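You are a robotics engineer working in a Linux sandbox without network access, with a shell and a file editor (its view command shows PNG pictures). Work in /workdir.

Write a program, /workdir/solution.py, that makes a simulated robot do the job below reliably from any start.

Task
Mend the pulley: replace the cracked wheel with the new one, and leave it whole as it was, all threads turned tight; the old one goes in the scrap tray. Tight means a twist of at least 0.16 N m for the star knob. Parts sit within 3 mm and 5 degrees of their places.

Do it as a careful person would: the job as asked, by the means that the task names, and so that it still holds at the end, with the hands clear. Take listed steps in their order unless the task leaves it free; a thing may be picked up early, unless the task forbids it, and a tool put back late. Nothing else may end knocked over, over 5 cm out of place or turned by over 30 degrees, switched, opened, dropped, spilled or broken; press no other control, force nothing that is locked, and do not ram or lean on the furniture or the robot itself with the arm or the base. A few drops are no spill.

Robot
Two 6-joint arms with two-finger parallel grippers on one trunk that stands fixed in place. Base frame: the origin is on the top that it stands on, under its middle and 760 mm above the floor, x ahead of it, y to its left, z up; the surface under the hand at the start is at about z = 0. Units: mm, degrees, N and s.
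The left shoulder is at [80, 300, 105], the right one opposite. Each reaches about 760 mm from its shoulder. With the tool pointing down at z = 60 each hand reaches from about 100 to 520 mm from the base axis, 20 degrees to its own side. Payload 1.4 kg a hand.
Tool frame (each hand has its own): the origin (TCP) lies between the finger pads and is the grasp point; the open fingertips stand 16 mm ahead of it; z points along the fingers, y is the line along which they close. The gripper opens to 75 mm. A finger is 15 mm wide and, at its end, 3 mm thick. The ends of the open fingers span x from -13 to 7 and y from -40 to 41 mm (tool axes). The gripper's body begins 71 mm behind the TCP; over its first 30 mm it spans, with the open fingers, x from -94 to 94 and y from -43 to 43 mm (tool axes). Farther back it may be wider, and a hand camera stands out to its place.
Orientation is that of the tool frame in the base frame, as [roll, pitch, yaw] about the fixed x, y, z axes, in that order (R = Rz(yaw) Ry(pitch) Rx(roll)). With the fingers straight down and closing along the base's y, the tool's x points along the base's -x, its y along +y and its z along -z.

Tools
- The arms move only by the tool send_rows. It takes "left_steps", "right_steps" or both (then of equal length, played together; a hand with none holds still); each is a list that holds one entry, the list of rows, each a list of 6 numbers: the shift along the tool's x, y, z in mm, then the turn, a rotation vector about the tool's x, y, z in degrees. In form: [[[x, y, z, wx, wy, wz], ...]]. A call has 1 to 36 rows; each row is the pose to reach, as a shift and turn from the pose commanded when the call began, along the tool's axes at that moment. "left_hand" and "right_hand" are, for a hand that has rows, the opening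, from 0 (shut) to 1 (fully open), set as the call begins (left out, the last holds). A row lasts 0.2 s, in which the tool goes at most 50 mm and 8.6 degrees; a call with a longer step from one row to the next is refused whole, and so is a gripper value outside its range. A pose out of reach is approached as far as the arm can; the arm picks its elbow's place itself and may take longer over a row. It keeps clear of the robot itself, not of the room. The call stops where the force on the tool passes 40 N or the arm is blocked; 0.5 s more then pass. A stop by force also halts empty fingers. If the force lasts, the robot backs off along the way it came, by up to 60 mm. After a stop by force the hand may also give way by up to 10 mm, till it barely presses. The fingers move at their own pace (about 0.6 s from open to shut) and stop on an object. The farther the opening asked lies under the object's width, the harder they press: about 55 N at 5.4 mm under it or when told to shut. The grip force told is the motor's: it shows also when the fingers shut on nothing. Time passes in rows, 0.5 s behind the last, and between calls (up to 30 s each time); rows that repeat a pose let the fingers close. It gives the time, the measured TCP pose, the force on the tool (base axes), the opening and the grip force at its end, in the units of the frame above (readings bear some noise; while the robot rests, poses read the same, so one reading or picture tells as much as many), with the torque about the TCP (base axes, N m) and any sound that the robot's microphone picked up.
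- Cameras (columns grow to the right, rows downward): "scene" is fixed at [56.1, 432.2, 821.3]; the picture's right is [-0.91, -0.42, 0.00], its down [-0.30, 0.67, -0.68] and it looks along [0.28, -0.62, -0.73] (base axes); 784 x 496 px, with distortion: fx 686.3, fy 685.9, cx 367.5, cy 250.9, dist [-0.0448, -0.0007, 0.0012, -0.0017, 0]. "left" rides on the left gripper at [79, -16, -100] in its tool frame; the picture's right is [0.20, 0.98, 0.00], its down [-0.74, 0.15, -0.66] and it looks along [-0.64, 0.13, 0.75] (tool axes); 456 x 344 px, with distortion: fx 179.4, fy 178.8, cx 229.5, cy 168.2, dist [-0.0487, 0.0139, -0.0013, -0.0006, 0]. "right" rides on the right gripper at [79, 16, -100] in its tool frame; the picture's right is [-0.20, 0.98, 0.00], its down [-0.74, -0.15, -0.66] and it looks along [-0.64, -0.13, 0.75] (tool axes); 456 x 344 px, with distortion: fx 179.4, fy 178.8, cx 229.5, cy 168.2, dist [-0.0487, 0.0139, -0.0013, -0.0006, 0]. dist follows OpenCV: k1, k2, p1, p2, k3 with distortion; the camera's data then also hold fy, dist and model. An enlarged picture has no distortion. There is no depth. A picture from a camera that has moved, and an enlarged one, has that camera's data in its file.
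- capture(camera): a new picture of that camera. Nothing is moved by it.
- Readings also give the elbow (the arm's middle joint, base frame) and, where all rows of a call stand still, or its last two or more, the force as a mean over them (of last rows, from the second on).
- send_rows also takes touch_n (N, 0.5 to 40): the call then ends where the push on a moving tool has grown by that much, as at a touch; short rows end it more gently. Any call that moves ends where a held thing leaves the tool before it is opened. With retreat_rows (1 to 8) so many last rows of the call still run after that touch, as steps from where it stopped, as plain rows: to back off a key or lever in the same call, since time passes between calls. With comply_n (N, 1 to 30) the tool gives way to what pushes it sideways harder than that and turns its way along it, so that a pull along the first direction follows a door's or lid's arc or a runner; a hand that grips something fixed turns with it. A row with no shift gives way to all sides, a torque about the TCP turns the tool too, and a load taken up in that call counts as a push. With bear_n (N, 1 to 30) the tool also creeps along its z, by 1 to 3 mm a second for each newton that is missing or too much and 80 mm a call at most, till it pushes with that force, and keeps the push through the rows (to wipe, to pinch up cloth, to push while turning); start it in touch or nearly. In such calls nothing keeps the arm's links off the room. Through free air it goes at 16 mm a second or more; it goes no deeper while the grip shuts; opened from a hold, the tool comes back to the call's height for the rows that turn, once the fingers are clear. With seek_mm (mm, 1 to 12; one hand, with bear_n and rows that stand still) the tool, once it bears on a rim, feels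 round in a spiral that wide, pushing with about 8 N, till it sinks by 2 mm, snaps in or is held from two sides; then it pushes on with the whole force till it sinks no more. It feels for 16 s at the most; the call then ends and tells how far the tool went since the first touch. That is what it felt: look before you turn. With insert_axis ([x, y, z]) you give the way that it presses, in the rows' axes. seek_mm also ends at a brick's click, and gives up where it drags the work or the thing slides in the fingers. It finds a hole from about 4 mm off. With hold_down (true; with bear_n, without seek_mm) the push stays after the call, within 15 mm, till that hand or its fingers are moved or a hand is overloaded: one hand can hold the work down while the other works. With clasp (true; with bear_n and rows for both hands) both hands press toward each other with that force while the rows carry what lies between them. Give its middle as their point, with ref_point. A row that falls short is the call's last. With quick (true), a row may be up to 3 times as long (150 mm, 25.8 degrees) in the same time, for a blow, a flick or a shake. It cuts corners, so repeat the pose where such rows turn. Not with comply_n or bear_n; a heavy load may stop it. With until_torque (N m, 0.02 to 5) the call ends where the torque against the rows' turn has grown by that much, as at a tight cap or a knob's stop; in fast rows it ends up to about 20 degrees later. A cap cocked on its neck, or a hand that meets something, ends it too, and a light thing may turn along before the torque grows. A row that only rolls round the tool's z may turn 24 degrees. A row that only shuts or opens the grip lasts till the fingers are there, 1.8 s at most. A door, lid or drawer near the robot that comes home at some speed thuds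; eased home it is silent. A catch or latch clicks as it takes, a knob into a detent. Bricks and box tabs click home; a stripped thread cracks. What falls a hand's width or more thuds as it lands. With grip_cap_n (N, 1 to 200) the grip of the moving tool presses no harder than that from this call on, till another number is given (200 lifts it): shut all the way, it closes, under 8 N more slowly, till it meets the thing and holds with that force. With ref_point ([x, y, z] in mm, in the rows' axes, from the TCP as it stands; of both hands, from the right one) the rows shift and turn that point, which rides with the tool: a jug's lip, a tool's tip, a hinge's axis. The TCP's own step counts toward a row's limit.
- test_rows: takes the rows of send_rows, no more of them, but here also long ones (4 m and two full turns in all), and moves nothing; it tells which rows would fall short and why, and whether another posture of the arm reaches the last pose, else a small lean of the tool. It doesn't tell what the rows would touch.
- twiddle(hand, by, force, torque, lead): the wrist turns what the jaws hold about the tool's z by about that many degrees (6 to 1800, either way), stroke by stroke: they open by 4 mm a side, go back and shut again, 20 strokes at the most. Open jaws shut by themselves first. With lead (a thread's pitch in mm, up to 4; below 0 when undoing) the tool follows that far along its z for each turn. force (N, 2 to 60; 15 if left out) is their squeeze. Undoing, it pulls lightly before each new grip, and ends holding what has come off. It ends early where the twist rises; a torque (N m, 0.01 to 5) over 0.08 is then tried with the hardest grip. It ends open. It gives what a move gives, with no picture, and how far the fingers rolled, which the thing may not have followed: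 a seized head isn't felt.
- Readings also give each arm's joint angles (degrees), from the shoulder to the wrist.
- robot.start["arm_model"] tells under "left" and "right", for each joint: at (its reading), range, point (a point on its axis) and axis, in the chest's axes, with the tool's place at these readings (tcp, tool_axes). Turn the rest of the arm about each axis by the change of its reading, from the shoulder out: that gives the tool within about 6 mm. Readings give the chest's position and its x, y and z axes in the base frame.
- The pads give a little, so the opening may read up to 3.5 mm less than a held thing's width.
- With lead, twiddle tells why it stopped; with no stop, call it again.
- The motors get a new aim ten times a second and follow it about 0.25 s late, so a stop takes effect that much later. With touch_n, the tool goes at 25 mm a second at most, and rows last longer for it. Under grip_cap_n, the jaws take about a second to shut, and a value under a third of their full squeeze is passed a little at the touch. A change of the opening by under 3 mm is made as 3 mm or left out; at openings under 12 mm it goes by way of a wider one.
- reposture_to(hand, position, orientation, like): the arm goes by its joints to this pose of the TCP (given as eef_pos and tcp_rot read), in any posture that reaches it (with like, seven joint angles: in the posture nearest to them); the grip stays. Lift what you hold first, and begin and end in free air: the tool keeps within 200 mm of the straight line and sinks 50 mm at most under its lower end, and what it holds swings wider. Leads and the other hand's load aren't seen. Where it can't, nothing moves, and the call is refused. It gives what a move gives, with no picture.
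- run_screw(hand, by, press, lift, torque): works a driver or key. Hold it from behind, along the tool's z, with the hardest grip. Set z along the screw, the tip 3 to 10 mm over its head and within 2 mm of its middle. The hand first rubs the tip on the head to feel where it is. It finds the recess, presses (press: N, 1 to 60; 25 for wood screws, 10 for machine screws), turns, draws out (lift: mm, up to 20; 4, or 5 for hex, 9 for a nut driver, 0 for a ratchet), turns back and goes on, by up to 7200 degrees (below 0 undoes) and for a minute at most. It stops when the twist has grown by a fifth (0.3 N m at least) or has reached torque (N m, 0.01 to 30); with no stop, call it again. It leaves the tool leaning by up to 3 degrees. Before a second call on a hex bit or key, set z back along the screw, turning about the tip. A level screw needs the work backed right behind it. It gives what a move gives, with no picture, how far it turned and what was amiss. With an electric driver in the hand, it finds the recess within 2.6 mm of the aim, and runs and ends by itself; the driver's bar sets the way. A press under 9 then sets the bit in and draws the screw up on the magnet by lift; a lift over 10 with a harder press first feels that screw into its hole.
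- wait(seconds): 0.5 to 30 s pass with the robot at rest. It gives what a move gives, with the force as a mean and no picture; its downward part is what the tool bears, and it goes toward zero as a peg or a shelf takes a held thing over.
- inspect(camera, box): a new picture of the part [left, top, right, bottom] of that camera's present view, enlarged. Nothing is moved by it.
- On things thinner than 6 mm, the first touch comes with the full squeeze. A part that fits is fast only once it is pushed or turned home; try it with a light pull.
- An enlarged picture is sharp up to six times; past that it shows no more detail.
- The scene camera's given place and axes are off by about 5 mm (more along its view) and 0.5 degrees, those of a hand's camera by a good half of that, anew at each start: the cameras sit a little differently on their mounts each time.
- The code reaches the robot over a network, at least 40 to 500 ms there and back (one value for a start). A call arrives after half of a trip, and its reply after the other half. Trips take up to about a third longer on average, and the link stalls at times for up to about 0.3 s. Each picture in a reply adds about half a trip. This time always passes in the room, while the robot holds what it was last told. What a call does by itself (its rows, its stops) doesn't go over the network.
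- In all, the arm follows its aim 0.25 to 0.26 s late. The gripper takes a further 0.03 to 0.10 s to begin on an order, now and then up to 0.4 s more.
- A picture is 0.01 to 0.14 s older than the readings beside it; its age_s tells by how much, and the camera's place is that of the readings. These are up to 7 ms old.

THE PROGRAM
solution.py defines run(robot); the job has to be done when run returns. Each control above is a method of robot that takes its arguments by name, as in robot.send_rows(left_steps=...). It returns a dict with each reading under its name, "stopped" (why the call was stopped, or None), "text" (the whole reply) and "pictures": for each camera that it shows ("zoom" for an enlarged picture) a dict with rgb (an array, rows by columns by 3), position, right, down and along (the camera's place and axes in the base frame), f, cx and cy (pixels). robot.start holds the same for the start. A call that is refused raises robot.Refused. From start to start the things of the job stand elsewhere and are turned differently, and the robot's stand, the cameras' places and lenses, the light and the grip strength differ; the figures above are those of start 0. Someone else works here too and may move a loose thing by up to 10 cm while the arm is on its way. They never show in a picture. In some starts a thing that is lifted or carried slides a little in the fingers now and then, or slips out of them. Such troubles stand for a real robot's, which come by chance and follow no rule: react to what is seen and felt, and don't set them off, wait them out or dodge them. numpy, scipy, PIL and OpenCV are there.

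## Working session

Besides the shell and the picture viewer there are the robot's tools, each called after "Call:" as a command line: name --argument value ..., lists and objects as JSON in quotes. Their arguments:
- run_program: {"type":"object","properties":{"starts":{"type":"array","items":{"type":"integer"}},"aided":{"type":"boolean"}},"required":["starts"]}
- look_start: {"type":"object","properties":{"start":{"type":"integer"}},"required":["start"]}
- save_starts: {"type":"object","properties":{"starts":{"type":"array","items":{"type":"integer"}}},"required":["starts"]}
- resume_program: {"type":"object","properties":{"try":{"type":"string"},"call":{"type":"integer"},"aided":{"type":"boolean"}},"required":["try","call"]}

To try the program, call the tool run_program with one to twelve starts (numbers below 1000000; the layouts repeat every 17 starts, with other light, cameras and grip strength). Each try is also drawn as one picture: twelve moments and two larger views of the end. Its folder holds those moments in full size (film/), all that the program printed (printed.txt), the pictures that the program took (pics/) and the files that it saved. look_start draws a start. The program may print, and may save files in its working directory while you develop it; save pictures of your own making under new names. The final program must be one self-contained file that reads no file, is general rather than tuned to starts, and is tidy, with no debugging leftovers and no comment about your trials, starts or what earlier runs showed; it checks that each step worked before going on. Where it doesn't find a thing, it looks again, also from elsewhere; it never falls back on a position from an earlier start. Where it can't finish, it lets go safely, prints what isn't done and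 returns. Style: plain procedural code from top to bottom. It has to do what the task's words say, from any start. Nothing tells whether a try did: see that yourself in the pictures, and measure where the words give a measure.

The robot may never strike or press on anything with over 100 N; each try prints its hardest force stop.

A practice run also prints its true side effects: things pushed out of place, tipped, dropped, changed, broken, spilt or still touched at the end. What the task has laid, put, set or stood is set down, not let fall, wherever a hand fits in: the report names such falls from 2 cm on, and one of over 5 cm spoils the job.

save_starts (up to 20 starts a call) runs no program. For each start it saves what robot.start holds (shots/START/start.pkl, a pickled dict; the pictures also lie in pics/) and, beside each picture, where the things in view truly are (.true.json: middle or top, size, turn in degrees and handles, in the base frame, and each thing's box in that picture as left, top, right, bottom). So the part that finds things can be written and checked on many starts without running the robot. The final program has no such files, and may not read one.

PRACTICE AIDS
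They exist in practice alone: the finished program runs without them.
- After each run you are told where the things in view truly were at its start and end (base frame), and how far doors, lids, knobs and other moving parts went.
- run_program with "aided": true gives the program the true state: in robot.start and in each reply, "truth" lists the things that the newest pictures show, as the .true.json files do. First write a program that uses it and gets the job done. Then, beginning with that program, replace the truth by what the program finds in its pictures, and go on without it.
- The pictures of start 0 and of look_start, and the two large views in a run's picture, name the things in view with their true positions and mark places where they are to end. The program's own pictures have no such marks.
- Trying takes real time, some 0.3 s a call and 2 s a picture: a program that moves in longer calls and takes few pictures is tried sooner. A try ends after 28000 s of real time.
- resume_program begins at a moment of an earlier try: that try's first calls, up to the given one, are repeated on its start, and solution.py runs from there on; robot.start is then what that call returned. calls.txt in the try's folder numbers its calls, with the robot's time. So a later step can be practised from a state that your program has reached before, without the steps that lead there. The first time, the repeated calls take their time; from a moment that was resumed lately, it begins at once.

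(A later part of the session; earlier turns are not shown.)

Call:
run_program --starts '[116,117,118,119,120,121,122,125,126]'

```text
start 116: the program ran to its end; ended at 974 s after 431 calls; force stops 0; side effects: none; picture: runs/017_start116/film.png
truly, at the start (base frame, mm): pulley block middle [222.0, -13.0, 48.0], turned -95.0 degrees; new wheel middle [365.0, 256.0, 26.0], turned -92.0 degrees; pulley cover middle [202.0, -11.0, 76.0], turned -95.0 degrees; star knob middle [202.0, -11.0, 95.0], turned -95.0 degrees; cracked wheel middle [202.0, -11.0, 38.0], turned -95.0 degrees; scrap tray top [330.0, -243.0, 4.0], turned -109.0 degrees; scrap tray middle [330.0, -243.0, 17.0], turned -109.0 degrees; left pulley parts tray middle [290.0, 259.0, 8.0], turned -92.0 degrees; table box left latch middle [237.0, -377.0, 119.0], turned to 148.0 degrees (shut 0.0, open 150.0); tee shirt middle [436.0, 510.0, 22.0], its own corners (two of the hem, then the upper outer ends) [[691.0, 396.0, 3.0], [690.0, 559.0, 9.0], [346.0, 605.0, 35.0], [335.0, 403.0, 46.0]], the middle of its top edge [215.0, 514.0, 8.0], 34% lying open; table box carry handle middle [487.0, -540.0, 18.0], turned to -0.0 degrees (shut 0.0, open 92.0); box lid middle [500.0, -540.0, 7.0], turned -92.0 degrees; storage box middle [240.0, -550.0, 80.0], turned -89.0 degrees; cable pulley leaflet middle [616.0, -18.0, 133.0], turned -88.0 degrees; shorts middle [439.0, 709.0, 10.0], its own corners (two of the hem, then the upper outer ends) [[177.0, 806.0, 2.0], [227.0, 575.0, 2.0], [692.0, 638.0, 14.0], [637.0, 836.0, 2.0]], the middle of its top edge [672.0, 720.0, 6.0], 49% lying open
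truly, at the end (base frame, mm): pulley block middle [222.0, -13.0, 48.0], turned -95.0 degrees; new wheel middle [365.0, 264.0, 26.0], turned -102.0 degrees; brass spacer middle [203.0, -11.0, 66.0], turned -94.0 degrees; pulley cover middle [65.0, 85.0, 4.0], turned -77.0 degrees; star knob middle [273.0, 265.0, 18.0], turned 110.0 degrees; cracked wheel middle [202.0, -12.0, 38.0], turned -95.0 degrees; scrap tray top [330.0, -243.0, 4.0], turned -109.0 degrees; table box left latch middle [237.0, -377.0, 119.0], turned to 148.0 degrees (shut 0.0, open 150.0); left pulley parts tray middle [290.0, 265.0, 8.0], turned -92.0 degrees; scrap tray middle [330.0, -243.0, 17.0], turned -109.0 degrees; storage box middle [240.0, -550.0, 80.0], turned -89.0 degrees; tee shirt middle [436.0, 510.0, 22.0], its own corners (two of the hem, then the upper outer ends) [[691.0, 396.0, 3.0], [690.0, 559.0, 9.0], [346.0, 605.0, 35.0], [335.0, 403.0, 46.0]], the middle of its top edge [215.0, 514.0, 8.0], 34% lying open; green t-shirt middle [13.0, -530.0, 30.0], its own corners (two of the hem, then the upper outer ends) [[-64.0, -509.0, 2.0], [2.0, -559.0, 5.0], [1.0, -616.0, 1.0], [-42.0, -441.0, 1.0]], the middle of its top edge [112.0, -555.0, 9.0], 18% lying open; table box carry handle middle [487.0, -540.0, 18.0], turned to -0.0 degrees (shut 0.0, open 92.0); box lid middle [500.0, -540.0, 7.0], turned -92.0 degrees; table box right latch middle [243.0, -723.0, 119.0], turned to 148.0 degrees (shut 0.0, open 150.0)
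truly, parts that move: table box left latch turns from 0 (shut) to 150 (open) degrees: 148 at the start, 148 to 148 on the way, 148 at the end; table box carry handle turns from 0 (shut) to 92 (open) degrees: -0 at the start, -0 to -0 on the way, -0 at the end; table box right latch turns from 0 (shut) to 150 (open) degrees: 148 at the start, 148 to 148 on the way, 148 at the end
Trying again: the knob slipped out of the fingers.
Trying again: the knob is not upright yet.
Trying again: the knob is not where it was.
Trying again: the knob is not where it was.
Trying again: the cover slipped out of the fingers.
Trying again: the cover is not where it was.
Trying again: the cover is not under the fingers.
Trying again: the cover is not under the fingers.
Trying again: the cover is not under the fingers.
Trying again: the cover is not under the fingers.
Trying again: the cover is not under the fingers.
Trying again: the cover is not under the fingers.
Trying again: the cover is not under the fingers.
Trying again: the cover is not under the fingers.
Trying again: the cover is not under the fingers.
Trying again: the cover is not under the fingers.
Trying again: the cover is not under the fingers.
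Trying again: the cover is not under the fingers.
Stopped: too many attempts have failed. Not done: take the cover off; take the spacer off; put the old wheel in the scrap tray; fit the new wheel; fit the spacer; fit the cover; set the knob on; turn the knob tight; check the scrap tray.
wall 1877 t 974.4 calls 431

start 117: the program ran to its end; ended at 1410 s after 717 calls; force stops 0; side effects: none; picture: runs/017_start117/film.png
truly, at the start (base frame, mm): pulley block middle [319.0, 14.0, 48.0], turned -106.0 degrees; new wheel middle [405.0, 235.0, 26.0], turned -98.0 degrees; pulley cover middle [301.0, 20.0, 76.0], turned -106.0 degrees; star knob middle [301.0, 20.0, 95.0], turned -106.0 degrees; cracked wheel middle [301.0, 20.0, 38.0], turned -106.0 degrees; left pulley parts tray middle [331.0, 246.0, 8.0], turned -98.0 degrees; table box left latch middle [287.0, -377.0, 119.0], turned to 148.0 degrees (shut 0.0, open 150.0); scrap tray middle [304.0, -227.0, 17.0], turned -104.0 degrees; tee shirt middle [486.0, 510.0, 22.0], its own corners (two of the hem, then the upper outer ends) [[741.0, 396.0, 3.0], [740.0, 559.0, 9.0], [396.0, 605.0, 35.0], [385.0, 403.0, 46.0]], the middle of its top edge [265.0, 514.0, 8.0], 34% lying open; storage box middle [290.0, -550.0, 80.0], turned -89.0 degrees; table box carry handle middle [537.0, -540.0, 18.0], turned to -0.0 degrees (shut 0.0, open 92.0); box lid middle [550.0, -540.0, 7.0], turned -92.0 degrees; cable pulley leaflet middle [617.0, 31.0, 133.0], turned -91.0 degrees; shorts middle [489.0, 709.0, 10.0], its own corners (two of the hem, then the upper outer ends) [[227.0, 806.0, 2.0], [277.0, 575.0, 2.0], [742.0, 638.0, 14.0], [687.0, 836.0, 2.0]], the middle of its top edge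 [722.0, 720.0, 6.0], 49% lying open
truly, at the end (base frame, mm): pulley block middle [319.0, 15.0, 48.0], turned -106.0 degrees; new wheel middle [300.0, 20.0, 38.0], turned -140.0 degrees; pulley cover middle [301.0, 19.0, 76.0], turned -106.0 degrees; star knob middle [300.0, 20.0, 95.0], turned -22.0 degrees; cracked wheel middle [303.0, -223.0, 26.0], turned -145.0 degrees; scrap tray top [304.0, -227.0, 4.0], turned -104.0 degrees; table box left latch middle [287.0, -377.0, 119.0], turned to 148.0 degrees (shut 0.0, open 150.0); left pulley parts tray middle [331.0, 245.0, 8.0], turned -98.0 degrees; scrap tray middle [304.0, -227.0, 17.0], turned -104.0 degrees; storage box middle [290.0, -550.0, 80.0], turned -89.0 degrees; tee shirt middle [486.0, 510.0, 22.0], its own corners (two of the hem, then the upper outer ends) [[741.0, 396.0, 3.0], [740.0, 559.0, 9.0], [396.0, 605.0, 35.0], [385.0, 403.0, 46.0]], the middle of its top edge [265.0, 514.0, 8.0], 34% lying open; table box carry handle middle [537.0, -540.0, 18.0], turned to -0.0 degrees (shut 0.0, open 92.0); box lid middle [550.0, -540.0, 7.0], turned -92.0 degrees; table box right latch middle [293.0, -723.0, 119.0], turned to 148.0 degrees (shut 0.0, open 150.0); cable pulley leaflet middle [617.0, 31.0, 133.0], turned -91.0 degrees
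truly, parts that move: table box left latch turns from 0 (shut) to 150 (open) degrees: 148 at the start, 148 to 148 on the way, 148 at the end; table box carry handle turns from 0 (shut) to 92 (open) degrees: -0 at the start, -0 to -0 on the way, -0 at the end; table box right latch turns from 0 (shut) to 150 (open) degrees: 148 at the start, 148 to 148 on the way, 148 at the end
Trying again: the knob slipped out of the fingers.
Trying again: the spacer slipped out of the fingers.
Trying again: the old wheel slipped out of the fingers.
Trying again: the new wheel slipped out of the fingers.
Trying again: the spacer slipped out of the fingers.
The pulley is mended.
wall 2668 t 1409.7 calls 717

start 118: the program ran to its end; ended at 1628 s after 822 calls; force stops 0; side effects: none; picture: runs/017_start118/film.png
truly, at the start (base frame, mm): pulley block middle [206.0, -56.0, 48.0], turned -88.0 degrees; new wheel middle [353.0, 168.0, 26.0], turned -87.0 degrees; pulley cover middle [187.0, -57.0, 76.0], turned -88.0 degrees; star knob middle [187.0, -57.0, 95.0], turned -88.0 degrees; cracked wheel middle [187.0, -57.0, 38.0], turned -88.0 degrees; scrap tray top [283.0, -288.0, 4.0], turned -75.0 degrees; scrap tray middle [283.0, -288.0, 17.0], turned -75.0 degrees; tee shirt middle [436.0, 460.0, 22.0], its own corners (two of the hem, then the upper outer ends) [[691.0, 346.0, 3.0], [690.0, 509.0, 9.0], [346.0, 555.0, 35.0], [335.0, 353.0, 46.0]], the middle of its top edge [215.0, 464.0, 8.0], 34% lying open; left pulley parts tray middle [278.0, 164.0, 8.0], turned -87.0 degrees; table box carry handle middle [487.0, -590.0, 18.0], turned to -0.0 degrees (shut 0.0, open 92.0); box lid middle [500.0, -590.0, 7.0], turned -92.0 degrees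; cable pulley leaflet middle [577.0, -6.0, 133.0], turned -86.0 degrees; storage box middle [240.0, -600.0, 80.0], turned -89.0 degrees; shorts middle [439.0, 659.0, 10.0], its own corners (two of the hem, then the upper outer ends) [[177.0, 756.0, 2.0], [227.0, 525.0, 2.0], [692.0, 588.0, 14.0], [637.0, 786.0, 2.0]], the middle of its top edge [672.0, 670.0, 6.0], 49% lying open
truly, at the end (base frame, mm): pulley block middle [206.0, -56.0, 48.0], turned -88.0 degrees; new wheel middle [186.0, -57.0, 38.0], turned -141.0 degrees; pulley cover middle [187.0, -57.0, 76.0], turned -88.0 degrees; star knob middle [186.0, -57.0, 95.0], turned 16.0 degrees; cracked wheel middle [279.0, -288.0, 26.0], turned -148.0 degrees; scrap tray top [283.0, -288.0, 4.0], turned -75.0 degrees; table box left latch middle [237.0, -427.0, 119.0], turned to 148.0 degrees (shut 0.0, open 150.0); scrap tray middle [283.0, -288.0, 17.0], turned -75.0 degrees; left pulley parts tray middle [279.0, 152.0, 8.0], turned -90.0 degrees; tee shirt middle [436.0, 460.0, 22.0], its own corners (two of the hem, then the upper outer ends) [[691.0, 346.0, 3.0], [690.0, 509.0, 9.0], [346.0, 555.0, 35.0], [335.0, 353.0, 46.0]], the middle of its top edge [215.0, 464.0, 8.0], 34% lying open; storage box middle [240.0, -600.0, 80.0], turned -89.0 degrees; green t-shirt middle [13.0, -580.0, 30.0], its own corners (two of the hem, then the upper outer ends) [[-64.0, -559.0, 2.0], [2.0, -609.0, 5.0], [1.0, -666.0, 1.0], [-42.0, -491.0, 1.0]], the middle of its top edge [112.0, -605.0, 9.0], 18% lying open; table box carry handle middle [487.0, -590.0, 18.0], turned to -0.0 degrees (shut 0.0, open 92.0); box lid middle [500.0, -590.0, 7.0], turned -92.0 degrees; shorts middle [439.0, 659.0, 10.0], its own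 corners (two of the hem, then the upper outer ends) [[177.0, 756.0, 2.0], [227.0, 525.0, 2.0], [692.0, 588.0, 14.0], [637.0, 786.0, 2.0]], the middle of its top edge [672.0, 670.0, 6.0], 49% lying open; cable pulley leaflet middle [577.0, -6.0, 133.0], turned -86.0 degrees
truly, parts that move: table box carry handle turns from 0 (shut) to 92 (open) degrees: -0 at the start, -0 to -0 on the way, -0 at the end; table box left latch turns from 0 (shut) to 150 (open) degrees: 148 at the start, 148 to 148 on the way, 148 at the end
Trying again: the knob slipped out of the fingers.
Trying again: the knob is not upright yet.
Trying again: the knob is not under the fingers.
Trying again: the knob is not upright yet.
Trying again: the cover slipped out of the fingers.
Trying again: the spacer slipped out of the fingers.
Trying again: the new wheel slipped out of the fingers.
Trying again: the spacer slipped out of the fingers.
Trying again: the cover slipped out of the fingers.
Trying again: the knob slipped out of the fingers.
The pulley is mended.
wall 3082 t 1628.1 calls 822

start 119: the program ran to its end; ended at 786 s after 364 calls; force stops 0; side effects: tee was pushed out of place; pulley tray left is still touched; picture: runs/017_start119/film.png
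truly, at the start (base frame, mm): pulley block middle [299.0, -78.0, 48.0], turned -93.0 degrees; new wheel middle [399.0, 146.0, 26.0], turned -100.0 degrees; pulley cover middle [280.0, -77.0, 76.0], turned -93.0 degrees; star knob middle [280.0, -77.0, 95.0], turned -93.0 degrees; cracked wheel middle [280.0, -77.0, 38.0], turned -93.0 degrees; scrap tray top [378.0, -293.0, 4.0], turned -102.0 degrees; scrap tray middle [378.0, -293.0, 17.0], turned -102.0 degrees; tee shirt middle [486.0, 410.0, 22.0], its own corners (two of the hem, then the upper outer ends) [[741.0, 296.0, 3.0], [740.0, 459.0, 9.0], [396.0, 505.0, 35.0], [385.0, 303.0, 46.0]], the middle of its top edge [265.0, 414.0, 8.0], 34% lying open; left pulley parts tray middle [325.0, 158.0, 8.0], turned -100.0 degrees; table box left latch middle [287.0, -477.0, 119.0], turned to 148.0 degrees (shut 0.0, open 150.0); cable pulley leaflet middle [659.0, -129.0, 133.0], turned -91.0 degrees; shorts middle [489.0, 609.0, 10.0], its own corners (two of the hem, then the upper outer ends) [[227.0, 706.0, 2.0], [277.0, 475.0, 2.0], [742.0, 538.0, 14.0], [687.0, 736.0, 2.0]], the middle of its top edge [722.0, 620.0, 6.0], 49% lying open; storage box middle [290.0, -650.0, 80.0], turned -89.0 degrees; table box carry handle middle [537.0, -640.0, 18.0], turned to -0.0 degrees (shut 0.0, open 92.0); box lid middle [550.0, -640.0, 7.0], turned -92.0 degrees; sports vest middle [470.0, 707.0, 37.0], its own corners (two of the hem, then the upper outer ends) [[264.0, 747.0, 2.0], [693.0, 684.0, 9.0], [563.0, 715.0, 41.0], [338.0, 748.0, 40.0]], the middle of its top edge [446.0, 721.0, 72.0], 30% lying open
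truly, at the end (base frame, mm): pulley block middle [299.0, -78.0, 48.0], turned -93.0 degrees; new wheel middle [326.0, 385.0, 44.0], turned -95.0 degrees; brass spacer middle [313.0, 278.0, 6.0], turned 140.0 degrees; pulley cover middle [539.0, 312.0, 4.0], turned 145.0 degrees; cracked wheel middle [280.0, -77.0, 38.0], turned -105.0 degrees; scrap tray top [378.0, -293.0, 4.0], turned -102.0 degrees; left pulley parts tray middle [253.0, 396.0, 25.0], turned -95.0 degrees; table box left latch middle [287.0, -477.0, 119.0], turned to 148.0 degrees (shut 0.0, open 150.0); scrap tray middle [378.0, -293.0, 17.0], turned -102.0 degrees; tee shirt middle [439.0, 444.0, 18.0], its own corners (two of the hem, then the upper outer ends) [[627.0, 244.0, 2.0], [715.0, 438.0, 9.0], [387.0, 548.0, 31.0], [283.0, 348.0, 10.0]], the middle of its top edge [232.0, 485.0, 7.0], 35% lying open; storage box middle [290.0, -650.0, 80.0], turned -89.0 degrees; shorts middle [487.0, 613.0, 10.0], its own corners (two of the hem, then the upper outer ends) [[227.0, 706.0, 2.0], [257.0, 500.0, 2.0], [742.0, 538.0, 14.0], [687.0, 736.0, 2.0]], the middle of its top edge [722.0, 620.0, 6.0], 46% lying open; green t-shirt middle [63.0, -630.0, 30.0], its own corners (two of the hem, then the upper outer ends) [[-14.0, -609.0, 2.0], [52.0, -659.0, 5.0], [51.0, -716.0, 1.0], [8.0, -541.0, 1.0]], the middle of its top edge [162.0, -655.0, 9.0], 18% lying open; cable pulley leaflet middle [659.0, -129.0, 133.0], turned -91.0 degrees
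truly, parts that move: table box left latch turns from 0 (shut) to 150 (open) degrees: 148 at the start, 148 to 148 on the way, 148 at the end; table box carry handle turns from 0 (shut) to 92 (open) degrees: -0 at the start, -0 to -0 on the way, -0 at the end
Trying again: the knob slipped out of the fingers.
Trying again: the spacer slipped out of the fingers.
Trying again: the parts tray is not where it was.
Stopped: the parts tray is nowhere to be seen. Not done: take the spacer off; put the old wheel in the scrap tray; fit the new wheel; fit the spacer; fit the cover; set the knob on; turn the knob tight; check the scrap tray.
wall 2066 t 785.7 calls 364

start 120: the program ran to its end; ended at 1855 s after 766 calls; force stops 0; side effects: none; picture: runs/017_start120/film.png
truly, at the start (base frame, mm): pulley block middle [222.0, -42.0, 48.0], turned -71.0 degrees; new wheel middle [413.0, 194.0, 26.0], turned -90.0 degrees; pulley cover middle [204.0, -48.0, 76.0], turned -71.0 degrees; star knob middle [204.0, -48.0, 95.0], turned -71.0 degrees; cracked wheel middle [204.0, -48.0, 38.0], turned -71.0 degrees; scrap tray top [364.0, -259.0, 4.0], turned -91.0 degrees; scrap tray middle [364.0, -259.0, 17.0], turned -91.0 degrees; table box left latch middle [287.0, -427.0, 119.0], turned to 148.0 degrees (shut 0.0, open 150.0); left pulley parts tray middle [338.0, 194.0, 8.0], turned -90.0 degrees; tee shirt middle [486.0, 460.0, 22.0], its own corners (two of the hem, then the upper outer ends) [[741.0, 346.0, 3.0], [740.0, 509.0, 9.0], [396.0, 555.0, 35.0], [385.0, 353.0, 46.0]], the middle of its top edge [265.0, 464.0, 8.0], 34% lying open; storage box middle [290.0, -600.0, 80.0], turned -89.0 degrees; cable pulley leaflet middle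 [645.0, -73.0, 133.0], turned -97.0 degrees; table box carry handle middle [537.0, -590.0, 18.0], turned to -0.0 degrees (shut 0.0, open 92.0); box lid middle [550.0, -590.0, 7.0], turned -92.0 degrees; shorts middle [489.0, 659.0, 10.0], its own corners (two of the hem, then the upper outer ends) [[227.0, 756.0, 2.0], [277.0, 525.0, 2.0], [742.0, 588.0, 14.0], [687.0, 786.0, 2.0]], the middle of its top edge [722.0, 670.0, 6.0], 49% lying open
truly, at the end (base frame, mm): pulley block middle [222.0, -42.0, 48.0], turned -71.0 degrees; new wheel middle [203.0, -49.0, 38.0], turned -141.0 degrees; pulley cover middle [204.0, -49.0, 76.0], turned -71.0 degrees; star knob middle [203.0, -49.0, 95.0], turned -37.0 degrees; cracked wheel middle [360.0, -260.0, 26.0], turned -128.0 degrees; scrap tray top [364.0, -259.0, 4.0], turned -91.0 degrees; table box left latch middle [287.0, -427.0, 119.0], turned to 148.0 degrees (shut 0.0, open 150.0); scrap tray middle [364.0, -259.0, 17.0], turned -91.0 degrees; left pulley parts tray middle [338.0, 194.0, 8.0], turned -90.0 degrees; storage box middle [290.0, -600.0, 80.0], turned -89.0 degrees; tee shirt middle [486.0, 460.0, 22.0], its own corners (two of the hem, then the upper outer ends) [[741.0, 346.0, 3.0], [740.0, 509.0, 9.0], [396.0, 555.0, 35.0], [385.0, 353.0, 46.0]], the middle of its top edge [265.0, 464.0, 8.0], 34% lying open; green t-shirt middle [63.0, -580.0, 30.0], its own corners (two of the hem, then the upper outer ends) [[-14.0, -559.0, 2.0], [52.0, -609.0, 5.0], [51.0, -666.0, 1.0], [8.0, -491.0, 1.0]], the middle of its top edge [162.0, -605.0, 9.0], 18% lying open; table box carry handle middle [537.0, -590.0, 18.0], turned to -0.0 degrees (shut 0.0, open 92.0); box lid middle [550.0, -590.0, 7.0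], turned -92.0 degrees; cable pulley leaflet middle [645.0, -73.0, 133.0], turned -97.0 degrees
truly, parts that move: table box left latch turns from 0 (shut) to 150 (open) degrees: 148 at the start, 148 to 148 on the way, 148 at the end; table box carry handle turns from 0 (shut) to 92 (open) degrees: -0 at the start, -0 to -0 on the way, -0 at the end
Trying again: the knob slipped out of the fingers.
Trying again: the knob is not under the fingers.
Trying again: the knob is not upright yet.
Trying again: the cover slipped out of the fingers.
Trying again: the old wheel slipped out of the fingers.
Trying again: the new wheel slipped out of the fingers.
Trying again: the spacer slipped out of the fingers.
Trying again: the knob slipped out of the fingers.
The pulley is mended.
wall 3313 t 1855.1 calls 766

start 121: the program ran to its end; ended at 1113 s after 418 calls; force stops 0; side effects: none; picture: runs/017_start121/film.png
truly, at the start (base frame, mm): pulley block middle [326.0, 4.0, 48.0], turned -110.0 degrees; new wheel middle [365.0, 229.0, 26.0], turned -88.0 degrees; pulley cover middle [308.0, 11.0, 76.0], turned -110.0 degrees; star knob middle [308.0, 11.0, 95.0], turned -110.0 degrees; cracked wheel middle [308.0, 11.0, 38.0], turned -110.0 degrees; scrap tray top [336.0, -211.0, 4.0], turned -76.0 degrees; scrap tray middle [336.0, -211.0, 17.0], turned -76.0 degrees; table box left latch middle [237.0, -377.0, 119.0], turned to 148.0 degrees (shut 0.0, open 150.0); left pulley parts tray middle [290.0, 225.0, 8.0], turned -88.0 degrees; tee shirt middle [436.0, 510.0, 22.0], its own corners (two of the hem, then the upper outer ends) [[691.0, 396.0, 3.0], [690.0, 559.0, 9.0], [346.0, 605.0, 35.0], [335.0, 403.0, 46.0]], the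 middle of its top edge [215.0, 514.0, 8.0], 34% lying open; table box carry handle middle [487.0, -540.0, 18.0], turned to -0.0 degrees (shut 0.0, open 92.0); box lid middle [500.0, -540.0, 7.0], turned -92.0 degrees; storage box middle [240.0, -550.0, 80.0], turned -89.0 degrees; cable pulley leaflet middle [588.0, -15.0, 133.0], turned -82.0 degrees; shorts middle [439.0, 709.0, 10.0], its own corners (two of the hem, then the upper outer ends) [[177.0, 806.0, 2.0], [227.0, 575.0, 2.0], [692.0, 638.0, 14.0], [637.0, 836.0, 2.0]], the middle of its top edge [672.0, 720.0, 6.0], 49% lying open
truly, at the end (base frame, mm): pulley block middle [325.0, 5.0, 48.0], turned -110.0 degrees; new wheel middle [365.0, 230.0, 26.0], turned -87.0 degrees; brass spacer middle [307.0, 11.0, 66.0], turned 173.0 degrees; pulley cover middle [257.0, 50.0, 12.0], turned -110.0 degrees; star knob middle [314.0, 286.0, 18.0], turned 30.0 degrees; cracked wheel middle [307.0, 11.0, 38.0], turned 170.0 degrees; scrap tray top [336.0, -211.0, 4.0], turned -76.0 degrees; table box left latch middle [237.0, -377.0, 119.0], turned to 148.0 degrees (shut 0.0, open 150.0); left pulley parts tray middle [290.0, 226.0, 8.0], turned -87.0 degrees; scrap tray middle [336.0, -211.0, 17.0], turned -76.0 degrees; storage box middle [240.0, -550.0, 80.0], turned -89.0 degrees; tee shirt middle [436.0, 510.0, 22.0], its own corners (two of the hem, then the upper outer ends) [[691.0, 396.0, 3.0], [690.0, 559.0, 9.0], [346.0, 605.0, 35.0], [335.0, 403.0, 46.0]], the middle of its top edge [215.0, 514.0, 8.0], 34% lying open; table box carry handle middle [487.0, -540.0, 18.0], turned to -0.0 degrees (shut 0.0, open 92.0); box lid middle [500.0, -540.0, 7.0], turned -92.0 degrees; cable pulley leaflet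 middle [588.0, -15.0, 133.0], turned -82.0 degrees
truly, parts that move: table box left latch turns from 0 (shut) to 150 (open) degrees: 148 at the start, 148 to 148 on the way, 148 at the end; table box carry handle turns from 0 (shut) to 92 (open) degrees: -0 at the start, -0 to -0 on the way, -0 at the end; table box right latch turns from 0 (shut) to 150 (open) degrees: 148 at the start, 148 to 148 on the way, 148 at the end
Trying again: the knob slipped out of the fingers.
Trying again: the knob is not under the fingers.
Trying again: the knob is not upright yet.
Trying again: the knob is not upright yet.
Trying again: the cover slipped out of the fingers.
Trying again: the cover is not under the fingers.
Trying again: the cover is not under the fingers.
Trying again: the cover is not under the fingers.
Trying again: the cover is not under the fingers.
Trying again: the cover is not under the fingers.
Trying again: the cover is not under the fingers.
Trying again: the cover is not under the fingers.
Trying again: the cover is not under the fingers.
Trying again: the cover is not under the fingers.
Trying again: the cover is not under the fingers.
Trying again: the cover is not under the fingers.
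Trying again: the cover is not under the fingers.
Trying again: the cover is not under the fingers.
Stopped: too many attempts have failed. Not done: take the cover off; take the spacer off; put the old wheel in the scrap tray; fit the new wheel; fit the spacer; fit the cover; set the knob on; turn the knob tight; check the scrap tray.
wall 2091 t 1112.5 calls 418

start 122: the program ran to its end; ended at 1162 s after 557 calls; force stops 0; side effects: none; picture: runs/017_start122/film.png
truly, at the start (base frame, mm): pulley block middle [306.0, 21.0, 48.0], turned -76.0 degrees; new wheel middle [353.0, 231.0, 26.0], turned -91.0 degrees; pulley cover middle [287.0, 16.0, 76.0], turned -76.0 degrees; star knob middle [287.0, 16.0, 95.0], turned -76.0 degrees; cracked wheel middle [287.0, 16.0, 38.0], turned -76.0 degrees; scrap tray top [272.0, -201.0, 4.0], turned -87.0 degrees; table box left latch middle [237.0, -377.0, 119.0], turned to 148.0 degrees (shut 0.0, open 150.0); left pulley parts tray middle [278.0, 232.0, 8.0], turned -91.0 degrees; scrap tray middle [272.0, -201.0, 17.0], turned -87.0 degrees; tee shirt middle [436.0, 510.0, 22.0], its own corners (two of the hem, then the upper outer ends) [[691.0, 396.0, 3.0], [690.0, 559.0, 9.0], [346.0, 605.0, 35.0], [335.0, 403.0, 46.0]], the middle of its top edge [215.0, 514.0, 8.0], 34% lying open; table box carry handle middle [487.0, -540.0, 18.0], turned to -0.0 degrees (shut 0.0, open 92.0); box lid middle [500.0, -540.0, 7.0], turned -92.0 degrees; storage box middle [240.0, -550.0, 80.0], turned -89.0 degrees; cable pulley leaflet middle [583.0, 41.0, 133.0], turned -80.0 degrees; shorts middle [439.0, 709.0, 10.0], its own corners (two of the hem, then the upper outer ends) [[177.0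, 806.0, 2.0], [227.0, 575.0, 2.0], [692.0, 638.0, 14.0], [637.0, 836.0, 2.0]], the middle of its top edge [672.0, 720.0, 6.0], 49% lying open
truly, at the end (base frame, mm): pulley block middle [306.0, 21.0, 48.0], turned -76.0 degrees; new wheel middle [286.0, 17.0, 38.0], turned -123.0 degrees; brass spacer middle [411.0, 106.0, 17.0], turned 172.0 degrees; pulley cover middle [257.0, 340.0, 4.0], turned -82.0 degrees; cracked wheel middle [271.0, -202.0, 26.0], turned -111.0 degrees; scrap tray top [272.0, -201.0, 4.0], turned -87.0 degrees; table box left latch middle [237.0, -377.0, 119.0], turned to 148.0 degrees (shut 0.0, open 150.0); scrap tray middle [272.0, -201.0, 17.0], turned -87.0 degrees; left pulley parts tray middle [341.0, 79.0, 59.0], turned -146.0 degrees; storage box middle [240.0, -550.0, 80.0], turned -89.0 degrees; tee shirt middle [436.0, 510.0, 22.0], its own corners (two of the hem, then the upper outer ends) [[691.0, 396.0, 3.0], [690.0, 559.0, 9.0], [346.0, 605.0, 35.0], [335.0, 403.0, 46.0]], the middle of its top edge [215.0, 514.0, 8.0], 34% lying open; green t-shirt middle [13.0, -530.0, 30.0], its own corners (two of the hem, then the upper outer ends) [[-64.0, -509.0, 2.0], [2.0, -559.0, 5.0], [1.0, -616.0, 1.0], [-42.0, -441.0, 1.0]], the middle of its top edge [112.0, -555.0, 9.0], 18% lying open; table box carry handle middle [487.0, -540.0, 18.0], turned to -0.0 degrees (shut 0.0, open 92.0); box lid middle [500.0, -540.0, 7.0], turned -92.0 degrees; cable pulley leaflet middle [586.0, 41.0, 133.0], turned -80.0 degrees; table box right latch middle [243.0, -723.0, 119.0], turned to 148.0 degrees (shut 0.0, open 150.0)
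truly, parts that move: table box left latch turns from 0 (shut) to 150 (open) degrees: 148 at the start, 148 to 148 on the way, 148 at the end; table box carry handle turns from 0 (shut) to 92 (open) degrees: -0 at the start, -0 to -0 on the way, -0 at the end; table box right latch turns from 0 (shut) to 150 (open) degrees: 148 at the start, 148 to 148 on the way, 148 at the end
Trying again: the cover slipped out of the fingers.
Trying again: the spacer slipped out of the fingers.
Trying again: the old wheel slipped out of the fingers.
Trying again: the new wheel slipped out of the fingers.
Trying again: the spacer slipped out of the fingers.
Trying again: the block is not where it was.
Trying again: the block is not where it was.
Trying again: the block is not where it was.
Trying again: the block is not where it was.
Trying again: the block is not where it was.
Trying again: the block is not where it was.
Trying again: the block is not where it was.
Trying again: the block is not where it was.
Trying again: the block is not where it was.
Trying again: the block is not where it was.
Trying again: the block is not where it was.
Trying again: the block is not where it was.
Trying again: the block is not where it was.
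Stopped: too many attempts have failed. Not done: fit the spacer; fit the cover; set the knob on; turn the knob tight; check the scrap tray.
wall 2322 t 1162.2 calls 557

start 125: the program ran to its end; ended at 734 s after 325 calls; force stops 0; side effects: none; picture: runs/017_start125/film.png
truly, at the start (base frame, mm): pulley block middle [247.0, -2.0, 48.0], turned -118.0 degrees; new wheel middle [396.0, 235.0, 26.0], turned -84.0 degrees; pulley cover middle [230.0, 7.0, 76.0], turned -118.0 degrees; star knob middle [230.0, 7.0, 95.0], turned -118.0 degrees; cracked wheel middle [230.0, 7.0, 38.0], turned -118.0 degrees; scrap tray top [319.0, -229.0, 4.0], turned -98.0 degrees; table box left latch middle [287.0, -377.0, 119.0], turned to 148.0 degrees (shut 0.0, open 150.0); left pulley parts tray middle [321.0, 227.0, 8.0], turned -84.0 degrees; scrap tray middle [319.0, -229.0, 17.0], turned -98.0 degrees; tee shirt middle [486.0, 510.0, 22.0], its own corners (two of the hem, then the upper outer ends) [[741.0, 396.0, 3.0], [740.0, 559.0, 9.0], [396.0, 605.0, 35.0], [385.0, 403.0, 46.0]], the middle of its top edge [265.0, 514.0, 8.0], 34% lying open; storage box middle [290.0, -550.0, 80.0], turned -89.0 degrees; table box carry handle middle [537.0, -540.0, 18.0], turned to -0.0 degrees (shut 0.0, open 92.0); box lid middle [550.0, -540.0, 7.0], turned -92.0 degrees; cable pulley leaflet middle [665.0, -14.0, 133.0], turned -85.0 degrees; green t-shirt middle [63.0, -530.0, 30.0], its own corners (two of the hem, then the upper outer ends) [[-14.0, -509.0, 2.0], [52.0, -559.0, 5.0], [51.0, -616.0, 1.0], [8.0, -441.0, 1.0]], the middle of its top edge [162.0, -555.0, 9.0], 18% lying open; shorts middle [489.0, 709.0, 10.0], its own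 corners (two of the hem, then the upper outer ends) [[227.0, 806.0, 2.0], [277.0, 575.0, 2.0], [742.0, 638.0, 14.0], [687.0, 836.0, 2.0]], the middle of its top edge [722.0, 720.0, 6.0], 49% lying open
truly, at the end (base frame, mm): pulley block middle [247.0, -2.0, 48.0], turned -118.0 degrees; new wheel middle [396.0, 235.0, 26.0], turned -84.0 degrees; pulley cover middle [229.0, 8.0, 76.0], turned -118.0 degrees; star knob middle [149.0, 103.0, 14.0], turned 137.0 degrees; cracked wheel middle [230.0, 8.0, 38.0], turned -118.0 degrees; scrap tray top [319.0, -229.0, 4.0], turned -98.0 degrees; table box left latch middle [287.0, -377.0, 119.0], turned to 148.0 degrees (shut 0.0, open 150.0); scrap tray middle [319.0, -229.0, 17.0], turned -98.0 degrees; left pulley parts tray middle [321.0, 227.0, 8.0], turned -84.0 degrees; storage box middle [290.0, -550.0, 80.0], turned -89.0 degrees; green t-shirt middle [63.0, -530.0, 30.0], its own corners (two of the hem, then the upper outer ends) [[-14.0, -509.0, 2.0], [52.0, -559.0, 5.0], [51.0, -616.0, 1.0], [8.0, -441.0, 1.0]], the middle of its top edge [162.0, -555.0, 9.0], 18% lying open; table box carry handle middle [537.0, -540.0, 18.0], turned to -0.0 degrees (shut 0.0, open 92.0); box lid middle [550.0, -540.0, 7.0], turned -92.0 degrees
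truly, parts that move: table box left latch turns from 0 (shut) to 150 (open) degrees: 148 at the start, 148 to 148 on the way, 148 at the end; table box carry handle turns from 0 (shut) to 92 (open) degrees: -0 at the start, -0 to -0 on the way, -0 at the end; table box right latch turns from 0 (shut) to 150 (open) degrees: 148 at the start, 148 to 148 on the way, 148 at the end
Trying again: the knob slipped out of the fingers.
Trying again: the knob is not under the fingers.
Trying again: the knob is not under the fingers.
Trying again: the knob is not under the fingers.
Trying again: the knob is not under the fingers.
Trying again: the knob is not under the fingers.
Trying again: the knob is not under the fingers.
Trying again: the knob is not under the fingers.
Trying again: the knob is not under the fingers.
Trying again: the knob is not under the fingers.
Trying again: the knob is not under the fingers.
Trying again: the knob is not under the fingers.
Trying again: the knob is not under the fingers.
Trying again: the knob is not under the fingers.
Stopped: too many attempts have failed. Not done: take the knob off; take the cover off; take the spacer off; put the old wheel in the scrap tray; fit the new wheel; fit the spacer; fit the cover; set the knob on; turn the knob tight; check the scrap tray.
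wall 1485 t 733.8 calls 325

start 126: the program ran to its end; ended at 765 s after 297 calls; force stops 0; side effects: none; picture: runs/017_start126/film.png
truly, at the start (base frame, mm): pulley block middle [176.0, 0.0, 48.0], turned -88.0 degrees; new wheel middle [369.0, 202.0, 26.0], turned -89.0 degrees; pulley cover middle [157.0, -1.0, 76.0], turned -88.0 degrees; star knob middle [157.0, -1.0, 95.0], turned -88.0 degrees; cracked wheel middle [157.0, -1.0, 38.0], turned -88.0 degrees; scrap tray top [273.0, -182.0, 4.0], turned -93.0 degrees; table box left latch middle [237.0, -377.0, 119.0], turned to 148.0 degrees (shut 0.0, open 150.0); left pulley parts tray middle [294.0, 201.0, 8.0], turned -89.0 degrees; scrap tray middle [273.0, -182.0, 17.0], turned -93.0 degrees; tee shirt middle [436.0, 510.0, 22.0], its own corners (two of the hem, then the upper outer ends) [[691.0, 396.0, 3.0], [690.0, 559.0, 9.0], [346.0, 605.0, 35.0], [335.0, 403.0, 46.0]], the middle of its top edge [215.0, 514.0, 8.0], 34% lying open; table box carry handle middle [487.0, -540.0, 18.0], turned to -0.0 degrees (shut 0.0, open 92.0); box lid middle [500.0, -540.0, 7.0], turned -92.0 degrees; storage box middle [240.0, -550.0, 80.0], turned -89.0 degrees; cable pulley leaflet middle [606.0, 9.0, 133.0], turned -98.0 degrees; shorts middle [439.0, 709.0, 10.0], its own corners (two of the hem, then the upper outer ends) [[177.0, 806.0, 2.0], [227.0, 575.0, 2.0], [692.0, 638.0, 14.0], [637.0, 836.0, 2.0]], the middle of its top edge [672.0, 720.0, 6.0], 49% lying open
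truly, at the end (base frame, mm): pulley block middle [176.0, 0.0, 48.0], turned -88.0 degrees; new wheel middle [369.0, 206.0, 26.0], turned -86.0 degrees; brass spacer middle [157.0, -1.0, 66.0], turned -88.0 degrees; pulley cover middle [159.0, -2.0, 95.0], turned -87.0 degrees; star knob middle [276.0, 203.0, 18.0], turned -143.0 degrees; cracked wheel middle [157.0, -1.0, 38.0], turned -88.0 degrees; scrap tray top [273.0, -182.0, 4.0], turned -93.0 degrees; table box left latch middle [237.0, -377.0, 119.0], turned to 148.0 degrees (shut 0.0, open 150.0); left pulley parts tray middle [294.0, 203.0, 8.0], turned -89.0 degrees; scrap tray middle [273.0, -182.0, 17.0], turned -93.0 degrees; storage box middle [240.0, -550.0, 80.0], turned -89.0 degrees; tee shirt middle [436.0, 510.0, 22.0], its own corners (two of the hem, then the upper outer ends) [[691.0, 396.0, 3.0], [690.0, 559.0, 9.0], [346.0, 605.0, 35.0], [335.0, 403.0, 46.0]], the middle of its top edge [215.0, 514.0, 8.0], 34% lying open; table box carry handle middle [487.0, -540.0, 18.0], turned to -0.0 degrees (shut 0.0, open 92.0); box lid middle [500.0, -540.0, 7.0], turned -92.0 degrees; cable pulley leaflet middle [606.0, 9.0, 133.0], turned -98.0 degrees
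truly, parts that move: table box left latch turns from 0 (shut) to 150 (open) degrees: 148 at the start, 148 to 148 on the way, 148 at the end; table box carry handle turns from 0 (shut) to 92 (open) degrees: -0 at the start, -0 to -0 on the way, -0 at the end; table box right latch turns from 0 (shut) to 150 (open) degrees: 148 at the start, 148 to 148 on the way, 148 at the end
Trying again: the knob slipped out of the fingers.
Trying again: the cover slipped out of the fingers.
Stopped: the cover is nowhere to be seen. Not done: take the cover off; take the spacer off; put the old wheel in the scrap tray; fit the new wheel; fit the spacer; fit the cover; set the knob on; turn the knob tight; check the scrap tray.
wall 1587 t 764.9 calls 297
```

```bash
cd /workdir; awk '/DROP spacer/{f=1} f' runs/017_start119/trace.txt | grep -v "not painted" | head -42 | cut -c1-135; echo; awk '/DROP spacer/{n++} n==2' runs/017_start122/trace.txt | grep -v "not painted" | head -34 | cut -c1-135
```

```text
 252  548.7    DROP spacer [276.5 -78.9 113. -94.1 0.4]
 255  554.8    . l [276.2 -76.3 131. -64.2 19.5 0.5] e [ 2.5 -1.7 -3.8 0. -0.1 0.5] F 0.5 -1.6 0.7 Tz 0.01 g 0.0
 255  554.8   MISHAP the spacer slipped out of the fingers
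 255  554.8  find spacer
 255  554.8   travel left [259.9 299.8 170. 0. 20. 0. ] 75
 256  560.2    . l [265. 300. 168.7 0.3 20.3 0.2] e [ 5.1 0.4 -1.3 0.2 -0.3 0.4] F 1.4 0.6 1.9 Tz 0.03 g 74.8
 256  560.2   travel right [ 213.4 -142.5 170. 45.8 20. 0. ] 75
 257  563.5    . r [ 207.6 -143.5 168.6 45. 19.4 0.3] e [-5.9 -1.1 -1.3 -0.2 0.6 -0.7] F -1.4 -0.4 -1.0 Tz -0.01 g 75.0
 259  563.5    best_of spacer [49] 0.40 [227.2 -86.8 23.2] t68 0.29 [ 214.2 -102. 50.1] t56
 259  563.5    travel right [137.9 -97.6 170. 6.9 20. 0. ] 75
 260  567.9     . r [139.9 -94.9 171.2 7.4 19.7 0.5] e [2.1 2.7 1.1 0.4 0.4 0.7] F 0.4 -1.0 -1.5 Tz 0.02 g 75.0
 261  567.9    best_of spacer [50] 0.24 [190.4 -79.4 59.7] t61 0.22 [194.2 -79.2 57.2] t54
 261  567.9   travel right [ 213.4 -142.5 170. 45.8 20. 0. ] 75
 262  571.6    . r [ 212. -146.3 167.8 45. 19.1 -0.1] e [-1.3 -4. -2.2 -0.7 0.5 -0.8] F -1.2 -0.9 -0.8 Tz -0.05 g 75.0
 263  571.6    best_of spacer [51] 0.90 [364.1 27.3 9.5] t1 0.90 [365.6 28.8 8.1] t1
 263  571.6    travel right [269.4 18.9 170. 2.1 20. -0. ] 75
 264  576.9     . r [271. 22.2 173.9 2.4 19.9 0.6] e [1.6 3.5 3.8 0.5 0.2 0.5] F -2.2 -3.4 -2.6 Tz 0.01 g 75.0
 265  576.9    best_of spacer [52] 0.95 [365.2 32.8 11.9] t1 0.94 [367.3 32.8 9.6] t1
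 265  576.9   => examine right spacer [325.3 -11. 39. 0. 0. ] [365.2 32.9 5.9 -2.7 1.1]
 265  576.9  take left spacer
 265  576.9   => grasp left spacer (1.38, [361.5 33.7 24.9 -18.1 20.2 1.1])
 265  576.9   travel right [ 259.9 -300.2 170. 0. 20. 0. ] 75
 266  586.3    . r [ 260.1 -302. 168.6 -0.8 19.6 -0.2] e [ 0.2 -1.8 -1.4 -0.2 0.4 -0.8] F 0.2 0.8 0.6 Tz -0.02 g 75.0
 266  586.3   reach_for left spacer [361.5 33.7 24.9 -18.1 20.2 1.1]
 266  586.3    travel left [361.5 33.7 24.9 -18.1 20.2 1.1] 47
 267  592.1     . l [356.8 32.4 57.9 -18.5 19.8 0.9] e [-4.6 -1.6 1.7 -0.2 0.4 -0.5] F 0.4 0.2 1.2 Tz -0.04 g 47.1
 268  592.1    fit #53 left spacer 0.85 [366.2 31.7 -2.2 -2.7 0.8] d [ 1. -1.2 -8.1 -0.2 0.2 0. ]
 268  592.1    close_in left [362.5 32.5 16.9 -18.1 20.2 1.1]
 269  594.4     . l [360.8 32.3 36.9 -18.1 19.9 0.9] e [ 0. -0.2 -0.5 -0.2 0.3 -0.5] F -1.4 0.1 0.2 Tz 0.01 g 47.1
 270  596.0     . l [362.5 32.2 26.9 -18. 19.9 0.8] e [ 0.5 -0.5 -0.5 -0.3 0.3 -0.4] F -0.4 0.0 1.5 Tz -0.01 g 47.1
 271  597.3     . l [362.4 32.5 21.6 -18. 19.9 0.9] e [ 0.4 -0.5 -0.8 -0.2 0.2 -0.4] F 0.5 -0.4 0.8 Tz -0.01 g 47.1
 272  598.5     . l [362.8 32.3 20.1 -18. 20. 0.8] e [ 0.7 -0.7 0.2 -0.4 0.1 -0.4] F -0.7 0.4 1.7 Tz 0.04 g 47.1
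 273  599.7     . l [362.6 32.6 19.6 -17.9 20. 0.7] e [ 0.8 -0.5 2.2 -0.4 0.1 -0.3] F -0.8 -2.0 11.5 Tz 0.06 g 46.9
 274  600.9     . l [362.5 32.2 20. -18. 20.1 0.8] e [ 0.8 -0.9 -0.4 -0.4 -0. -0.4] F -0.3 -1.1 5.1 Tz 0.06 g 47.1
 274  600.9    => close_in 3.18
 275  606.9   . l [363.4 33.7 20. -16.4 20. 1.1] e [ 0.7 1.5 -0. -0.1 -0. 1.3] F -0.6 0.2 5.1 Tz 0.32 g 27.5
 275  606.9   draw_up left 12
 276  608.0    . l [363.6 33.6 20.4 -16.3 20.1 1. ] e [ 0.8 1.5 -1.7 -0.2 -0.1 1.3] F -1.8 2.3 0.0 Tz 0.32 g 27.5
 277  609.7    . l [362.9 33. 21.3 -16.2 20. 0.7] e [ 0.1 0.9 -2.9 -0.4 0.1 1.3] F 1.3 -0.2 -1.2 Tz 0.22 g 26.6
 278  611.4    . l [360.7 32.4 22.6 -16.4 19.4 0.4] e [-2.1 0.2 -3.5 -0.5 0.8 1. ] F -2.6 1.5 -4.7 Tz 0.18 g 26.4
 279  612.6    . l [360. 32. 24.4 -16.4 19.1 0.4] e [-2.7 -0.3 -3.7 -0.5 1.1 1. ] F -2.6 0.5 -4.5 Tz 0.16 g 26.4
 280  613.8    . l [360. 32. 26.6 -16.4 19. 0.4] e [-2.8 -0.3 -5.6 -0.5 1.2 1. ] F -2.1 1.1 -5.8 Tz 0.2 g 26.4

 442  870.0    DROP spacer [ 305.1 147.5 47. -147.3 1.4]
 445  876.2    . l [297.5 152.1 63.6 -27.2 20.1 -0.3] e [ 1.9 0.3 -2.4 -0. -0. -0.1] F 0.0 0.2 -0.4 Tz 0.0 g 0.0
 445  876.2   MISHAP the spacer slipped out of the fingers
 445  876.2  find spacer
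 445  876.2   travel right [ 259.9 -300.1 170. 0. 20. 0. ] 75
 446  880.0    . r [ 266.7 -295.1 170.2 -0.3 20.5 0.7] e [ 6.7 5.1 0.3 0.6 -0.5 -0. ] F -1.4 0.1 -1.0 Tz -0.02 g 75.0
 446  880.0   travel left [225.8 197.2 170. -31.8 20. 0. ] 75
 447  883.3    . l [229.2 194.9 170.9 -31.2 20.3 0.2] e [ 3.6 -2.3 1. 0. -0.4 0.6] F 1.1 -0.7 1.5 Tz 0.02 g 74.8
 449  883.3    best_of spacer [80] 0.84 [298. 151.1 13.6] t1 0.84 [297.1 151.5 14.8] t1
 449  883.3    travel left [210.3 130.8 170. 13. 20. 0. ] 75
 450  889.1     . l [207.8 131.6 168.5 12.6 19.7 -0.3] e [-2.5 0.6 -1.5 -0.3 0.2 -0.5] F 0.3 2.1 -1.2 Tz -0.02 g 74.8
 451  889.1    best_of spacer [81] 0.85 [301.8 148.1 11.5] t1 0.85 [299.9 147.6 13.7] t1
 451  889.1   => examine left spacer [274.1 162.2 39. 0. 0. ] [301.8 148.2 5.5 155. 0.6]
 451  889.1  take left spacer
 451  889.1   => grasp left spacer (4.03, [298.1 148.6 24.5 -10.2 20.2 0.6])
 451  889.1   reach_for left spacer [298.1 148.6 24.5 -10.2 20.2 0.6]
 451  889.1    travel left [298.1 148.6 24.5 -10.2 20.2 0.6] 47
 452  897.6     . l [296.4 151.8 58.5 -10.1 20.1 1.1] e [-1.8 3.1 -1.7 0.6 0. 0.3] F -1.7 0.7 -1.2 Tz 0.01 g 46.8
 453  897.6    fit #82 left spacer 0.99 [302.2 149.4 2.3 155. 0.1] d [ 0.4 1.3 -3.2 -0.6 0.3 -0. ]
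 453  897.6    close_in left [298.5 149.9 21.3 -10.2 20.2 0.6]
 454  899.8     . l [299.8 148.9 41.7 -10.1 20.3 0.6] e [ 1.9 -1.5 1.9 0.5 -0.1 0.1] F -1.3 0.4 0.7 Tz -0.01 g 46.8
 455  901.4     . l [297.5 148.8 31. -10.4 20.2 0.7] e [ 0.7 -2.2 1.7 0.6 -0. -0.2] F -0.4 0.6 0.5 Tz 0.02 g 46.8
 456  902.7     . l [297.5 150.1 26. -10. 20.1 0.4] e [ 0. -1.6 1.6 0.3 0.1 0.1] F -0.3 -0.7 0.1 Tz 0.03 g 46.8
 457  903.9     . l [298.8 149.8 23.9 -9.9 20.2 0.3] e [ 0.7 -1.7 2.2 0.2 0. 0.2] F -0.1 0.7 0.9 Tz 0.05 g 46.8
 458  905.1     . l [298.6 149.7 20.2 -9.9 20.2 0.3] e [ 0.7 -1.8 1.1 0.2 0. 0.2] F -0.3 0.3 1.0 Tz 0.01 g 46.8
 458  905.1    => close_in -1.09
 459  911.2   . l [298.1 148.6 20.2 -9.3 20.3 -0.1] e [-0.5 -1.1 0.1 -0.2 -0.1 0.6] F 0.5 -0.2 1.7 Tz 0.14 g 26.0
 459  911.2   draw_up left 12
 460  912.4    . l [298.2 148.4 20.3 -9.4 20.3 -0.1] e [-0.3 -1.4 -1.8 -0.2 -0.1 0.5] F -1.5 0.2 -4.4 Tz 0.12 g 26.0
 461  913.6    . l [297.8 148.7 21.8 -9.4 20.3 -0.1] e [-0.7 -1.2 -2.3 -0.2 0. 0.5] F 0.9 -0.7 -5.6 Tz 0.12 g 26.0
 462  914.9    . l [298.1 148.7 23.8 -9.4 20.1 0. ] e [-0.4 -1.2 -2.3 -0.1 0.2 0.6] F -0.3 0.8 -4.8 Tz 0.09 g 26.0
 463  916.1    . l [297.8 148.8 25.8 -9.4 20.1 0. ] e [-0.8 -1. -2.3 -0.1 0.2 0.6] F -0.6 -0.1 -5.4 Tz 0.08 g 26.0
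 464  917.5    . l [297.8 149.8 29.4 -9.2 20. 0.1] e [-0.8 -0.1 -2.7 -0. 0.3 0.8] F 0.6 -0.1 -5.1 Tz 0.07 g 26.0
 464  917.5   => draw_up True
```

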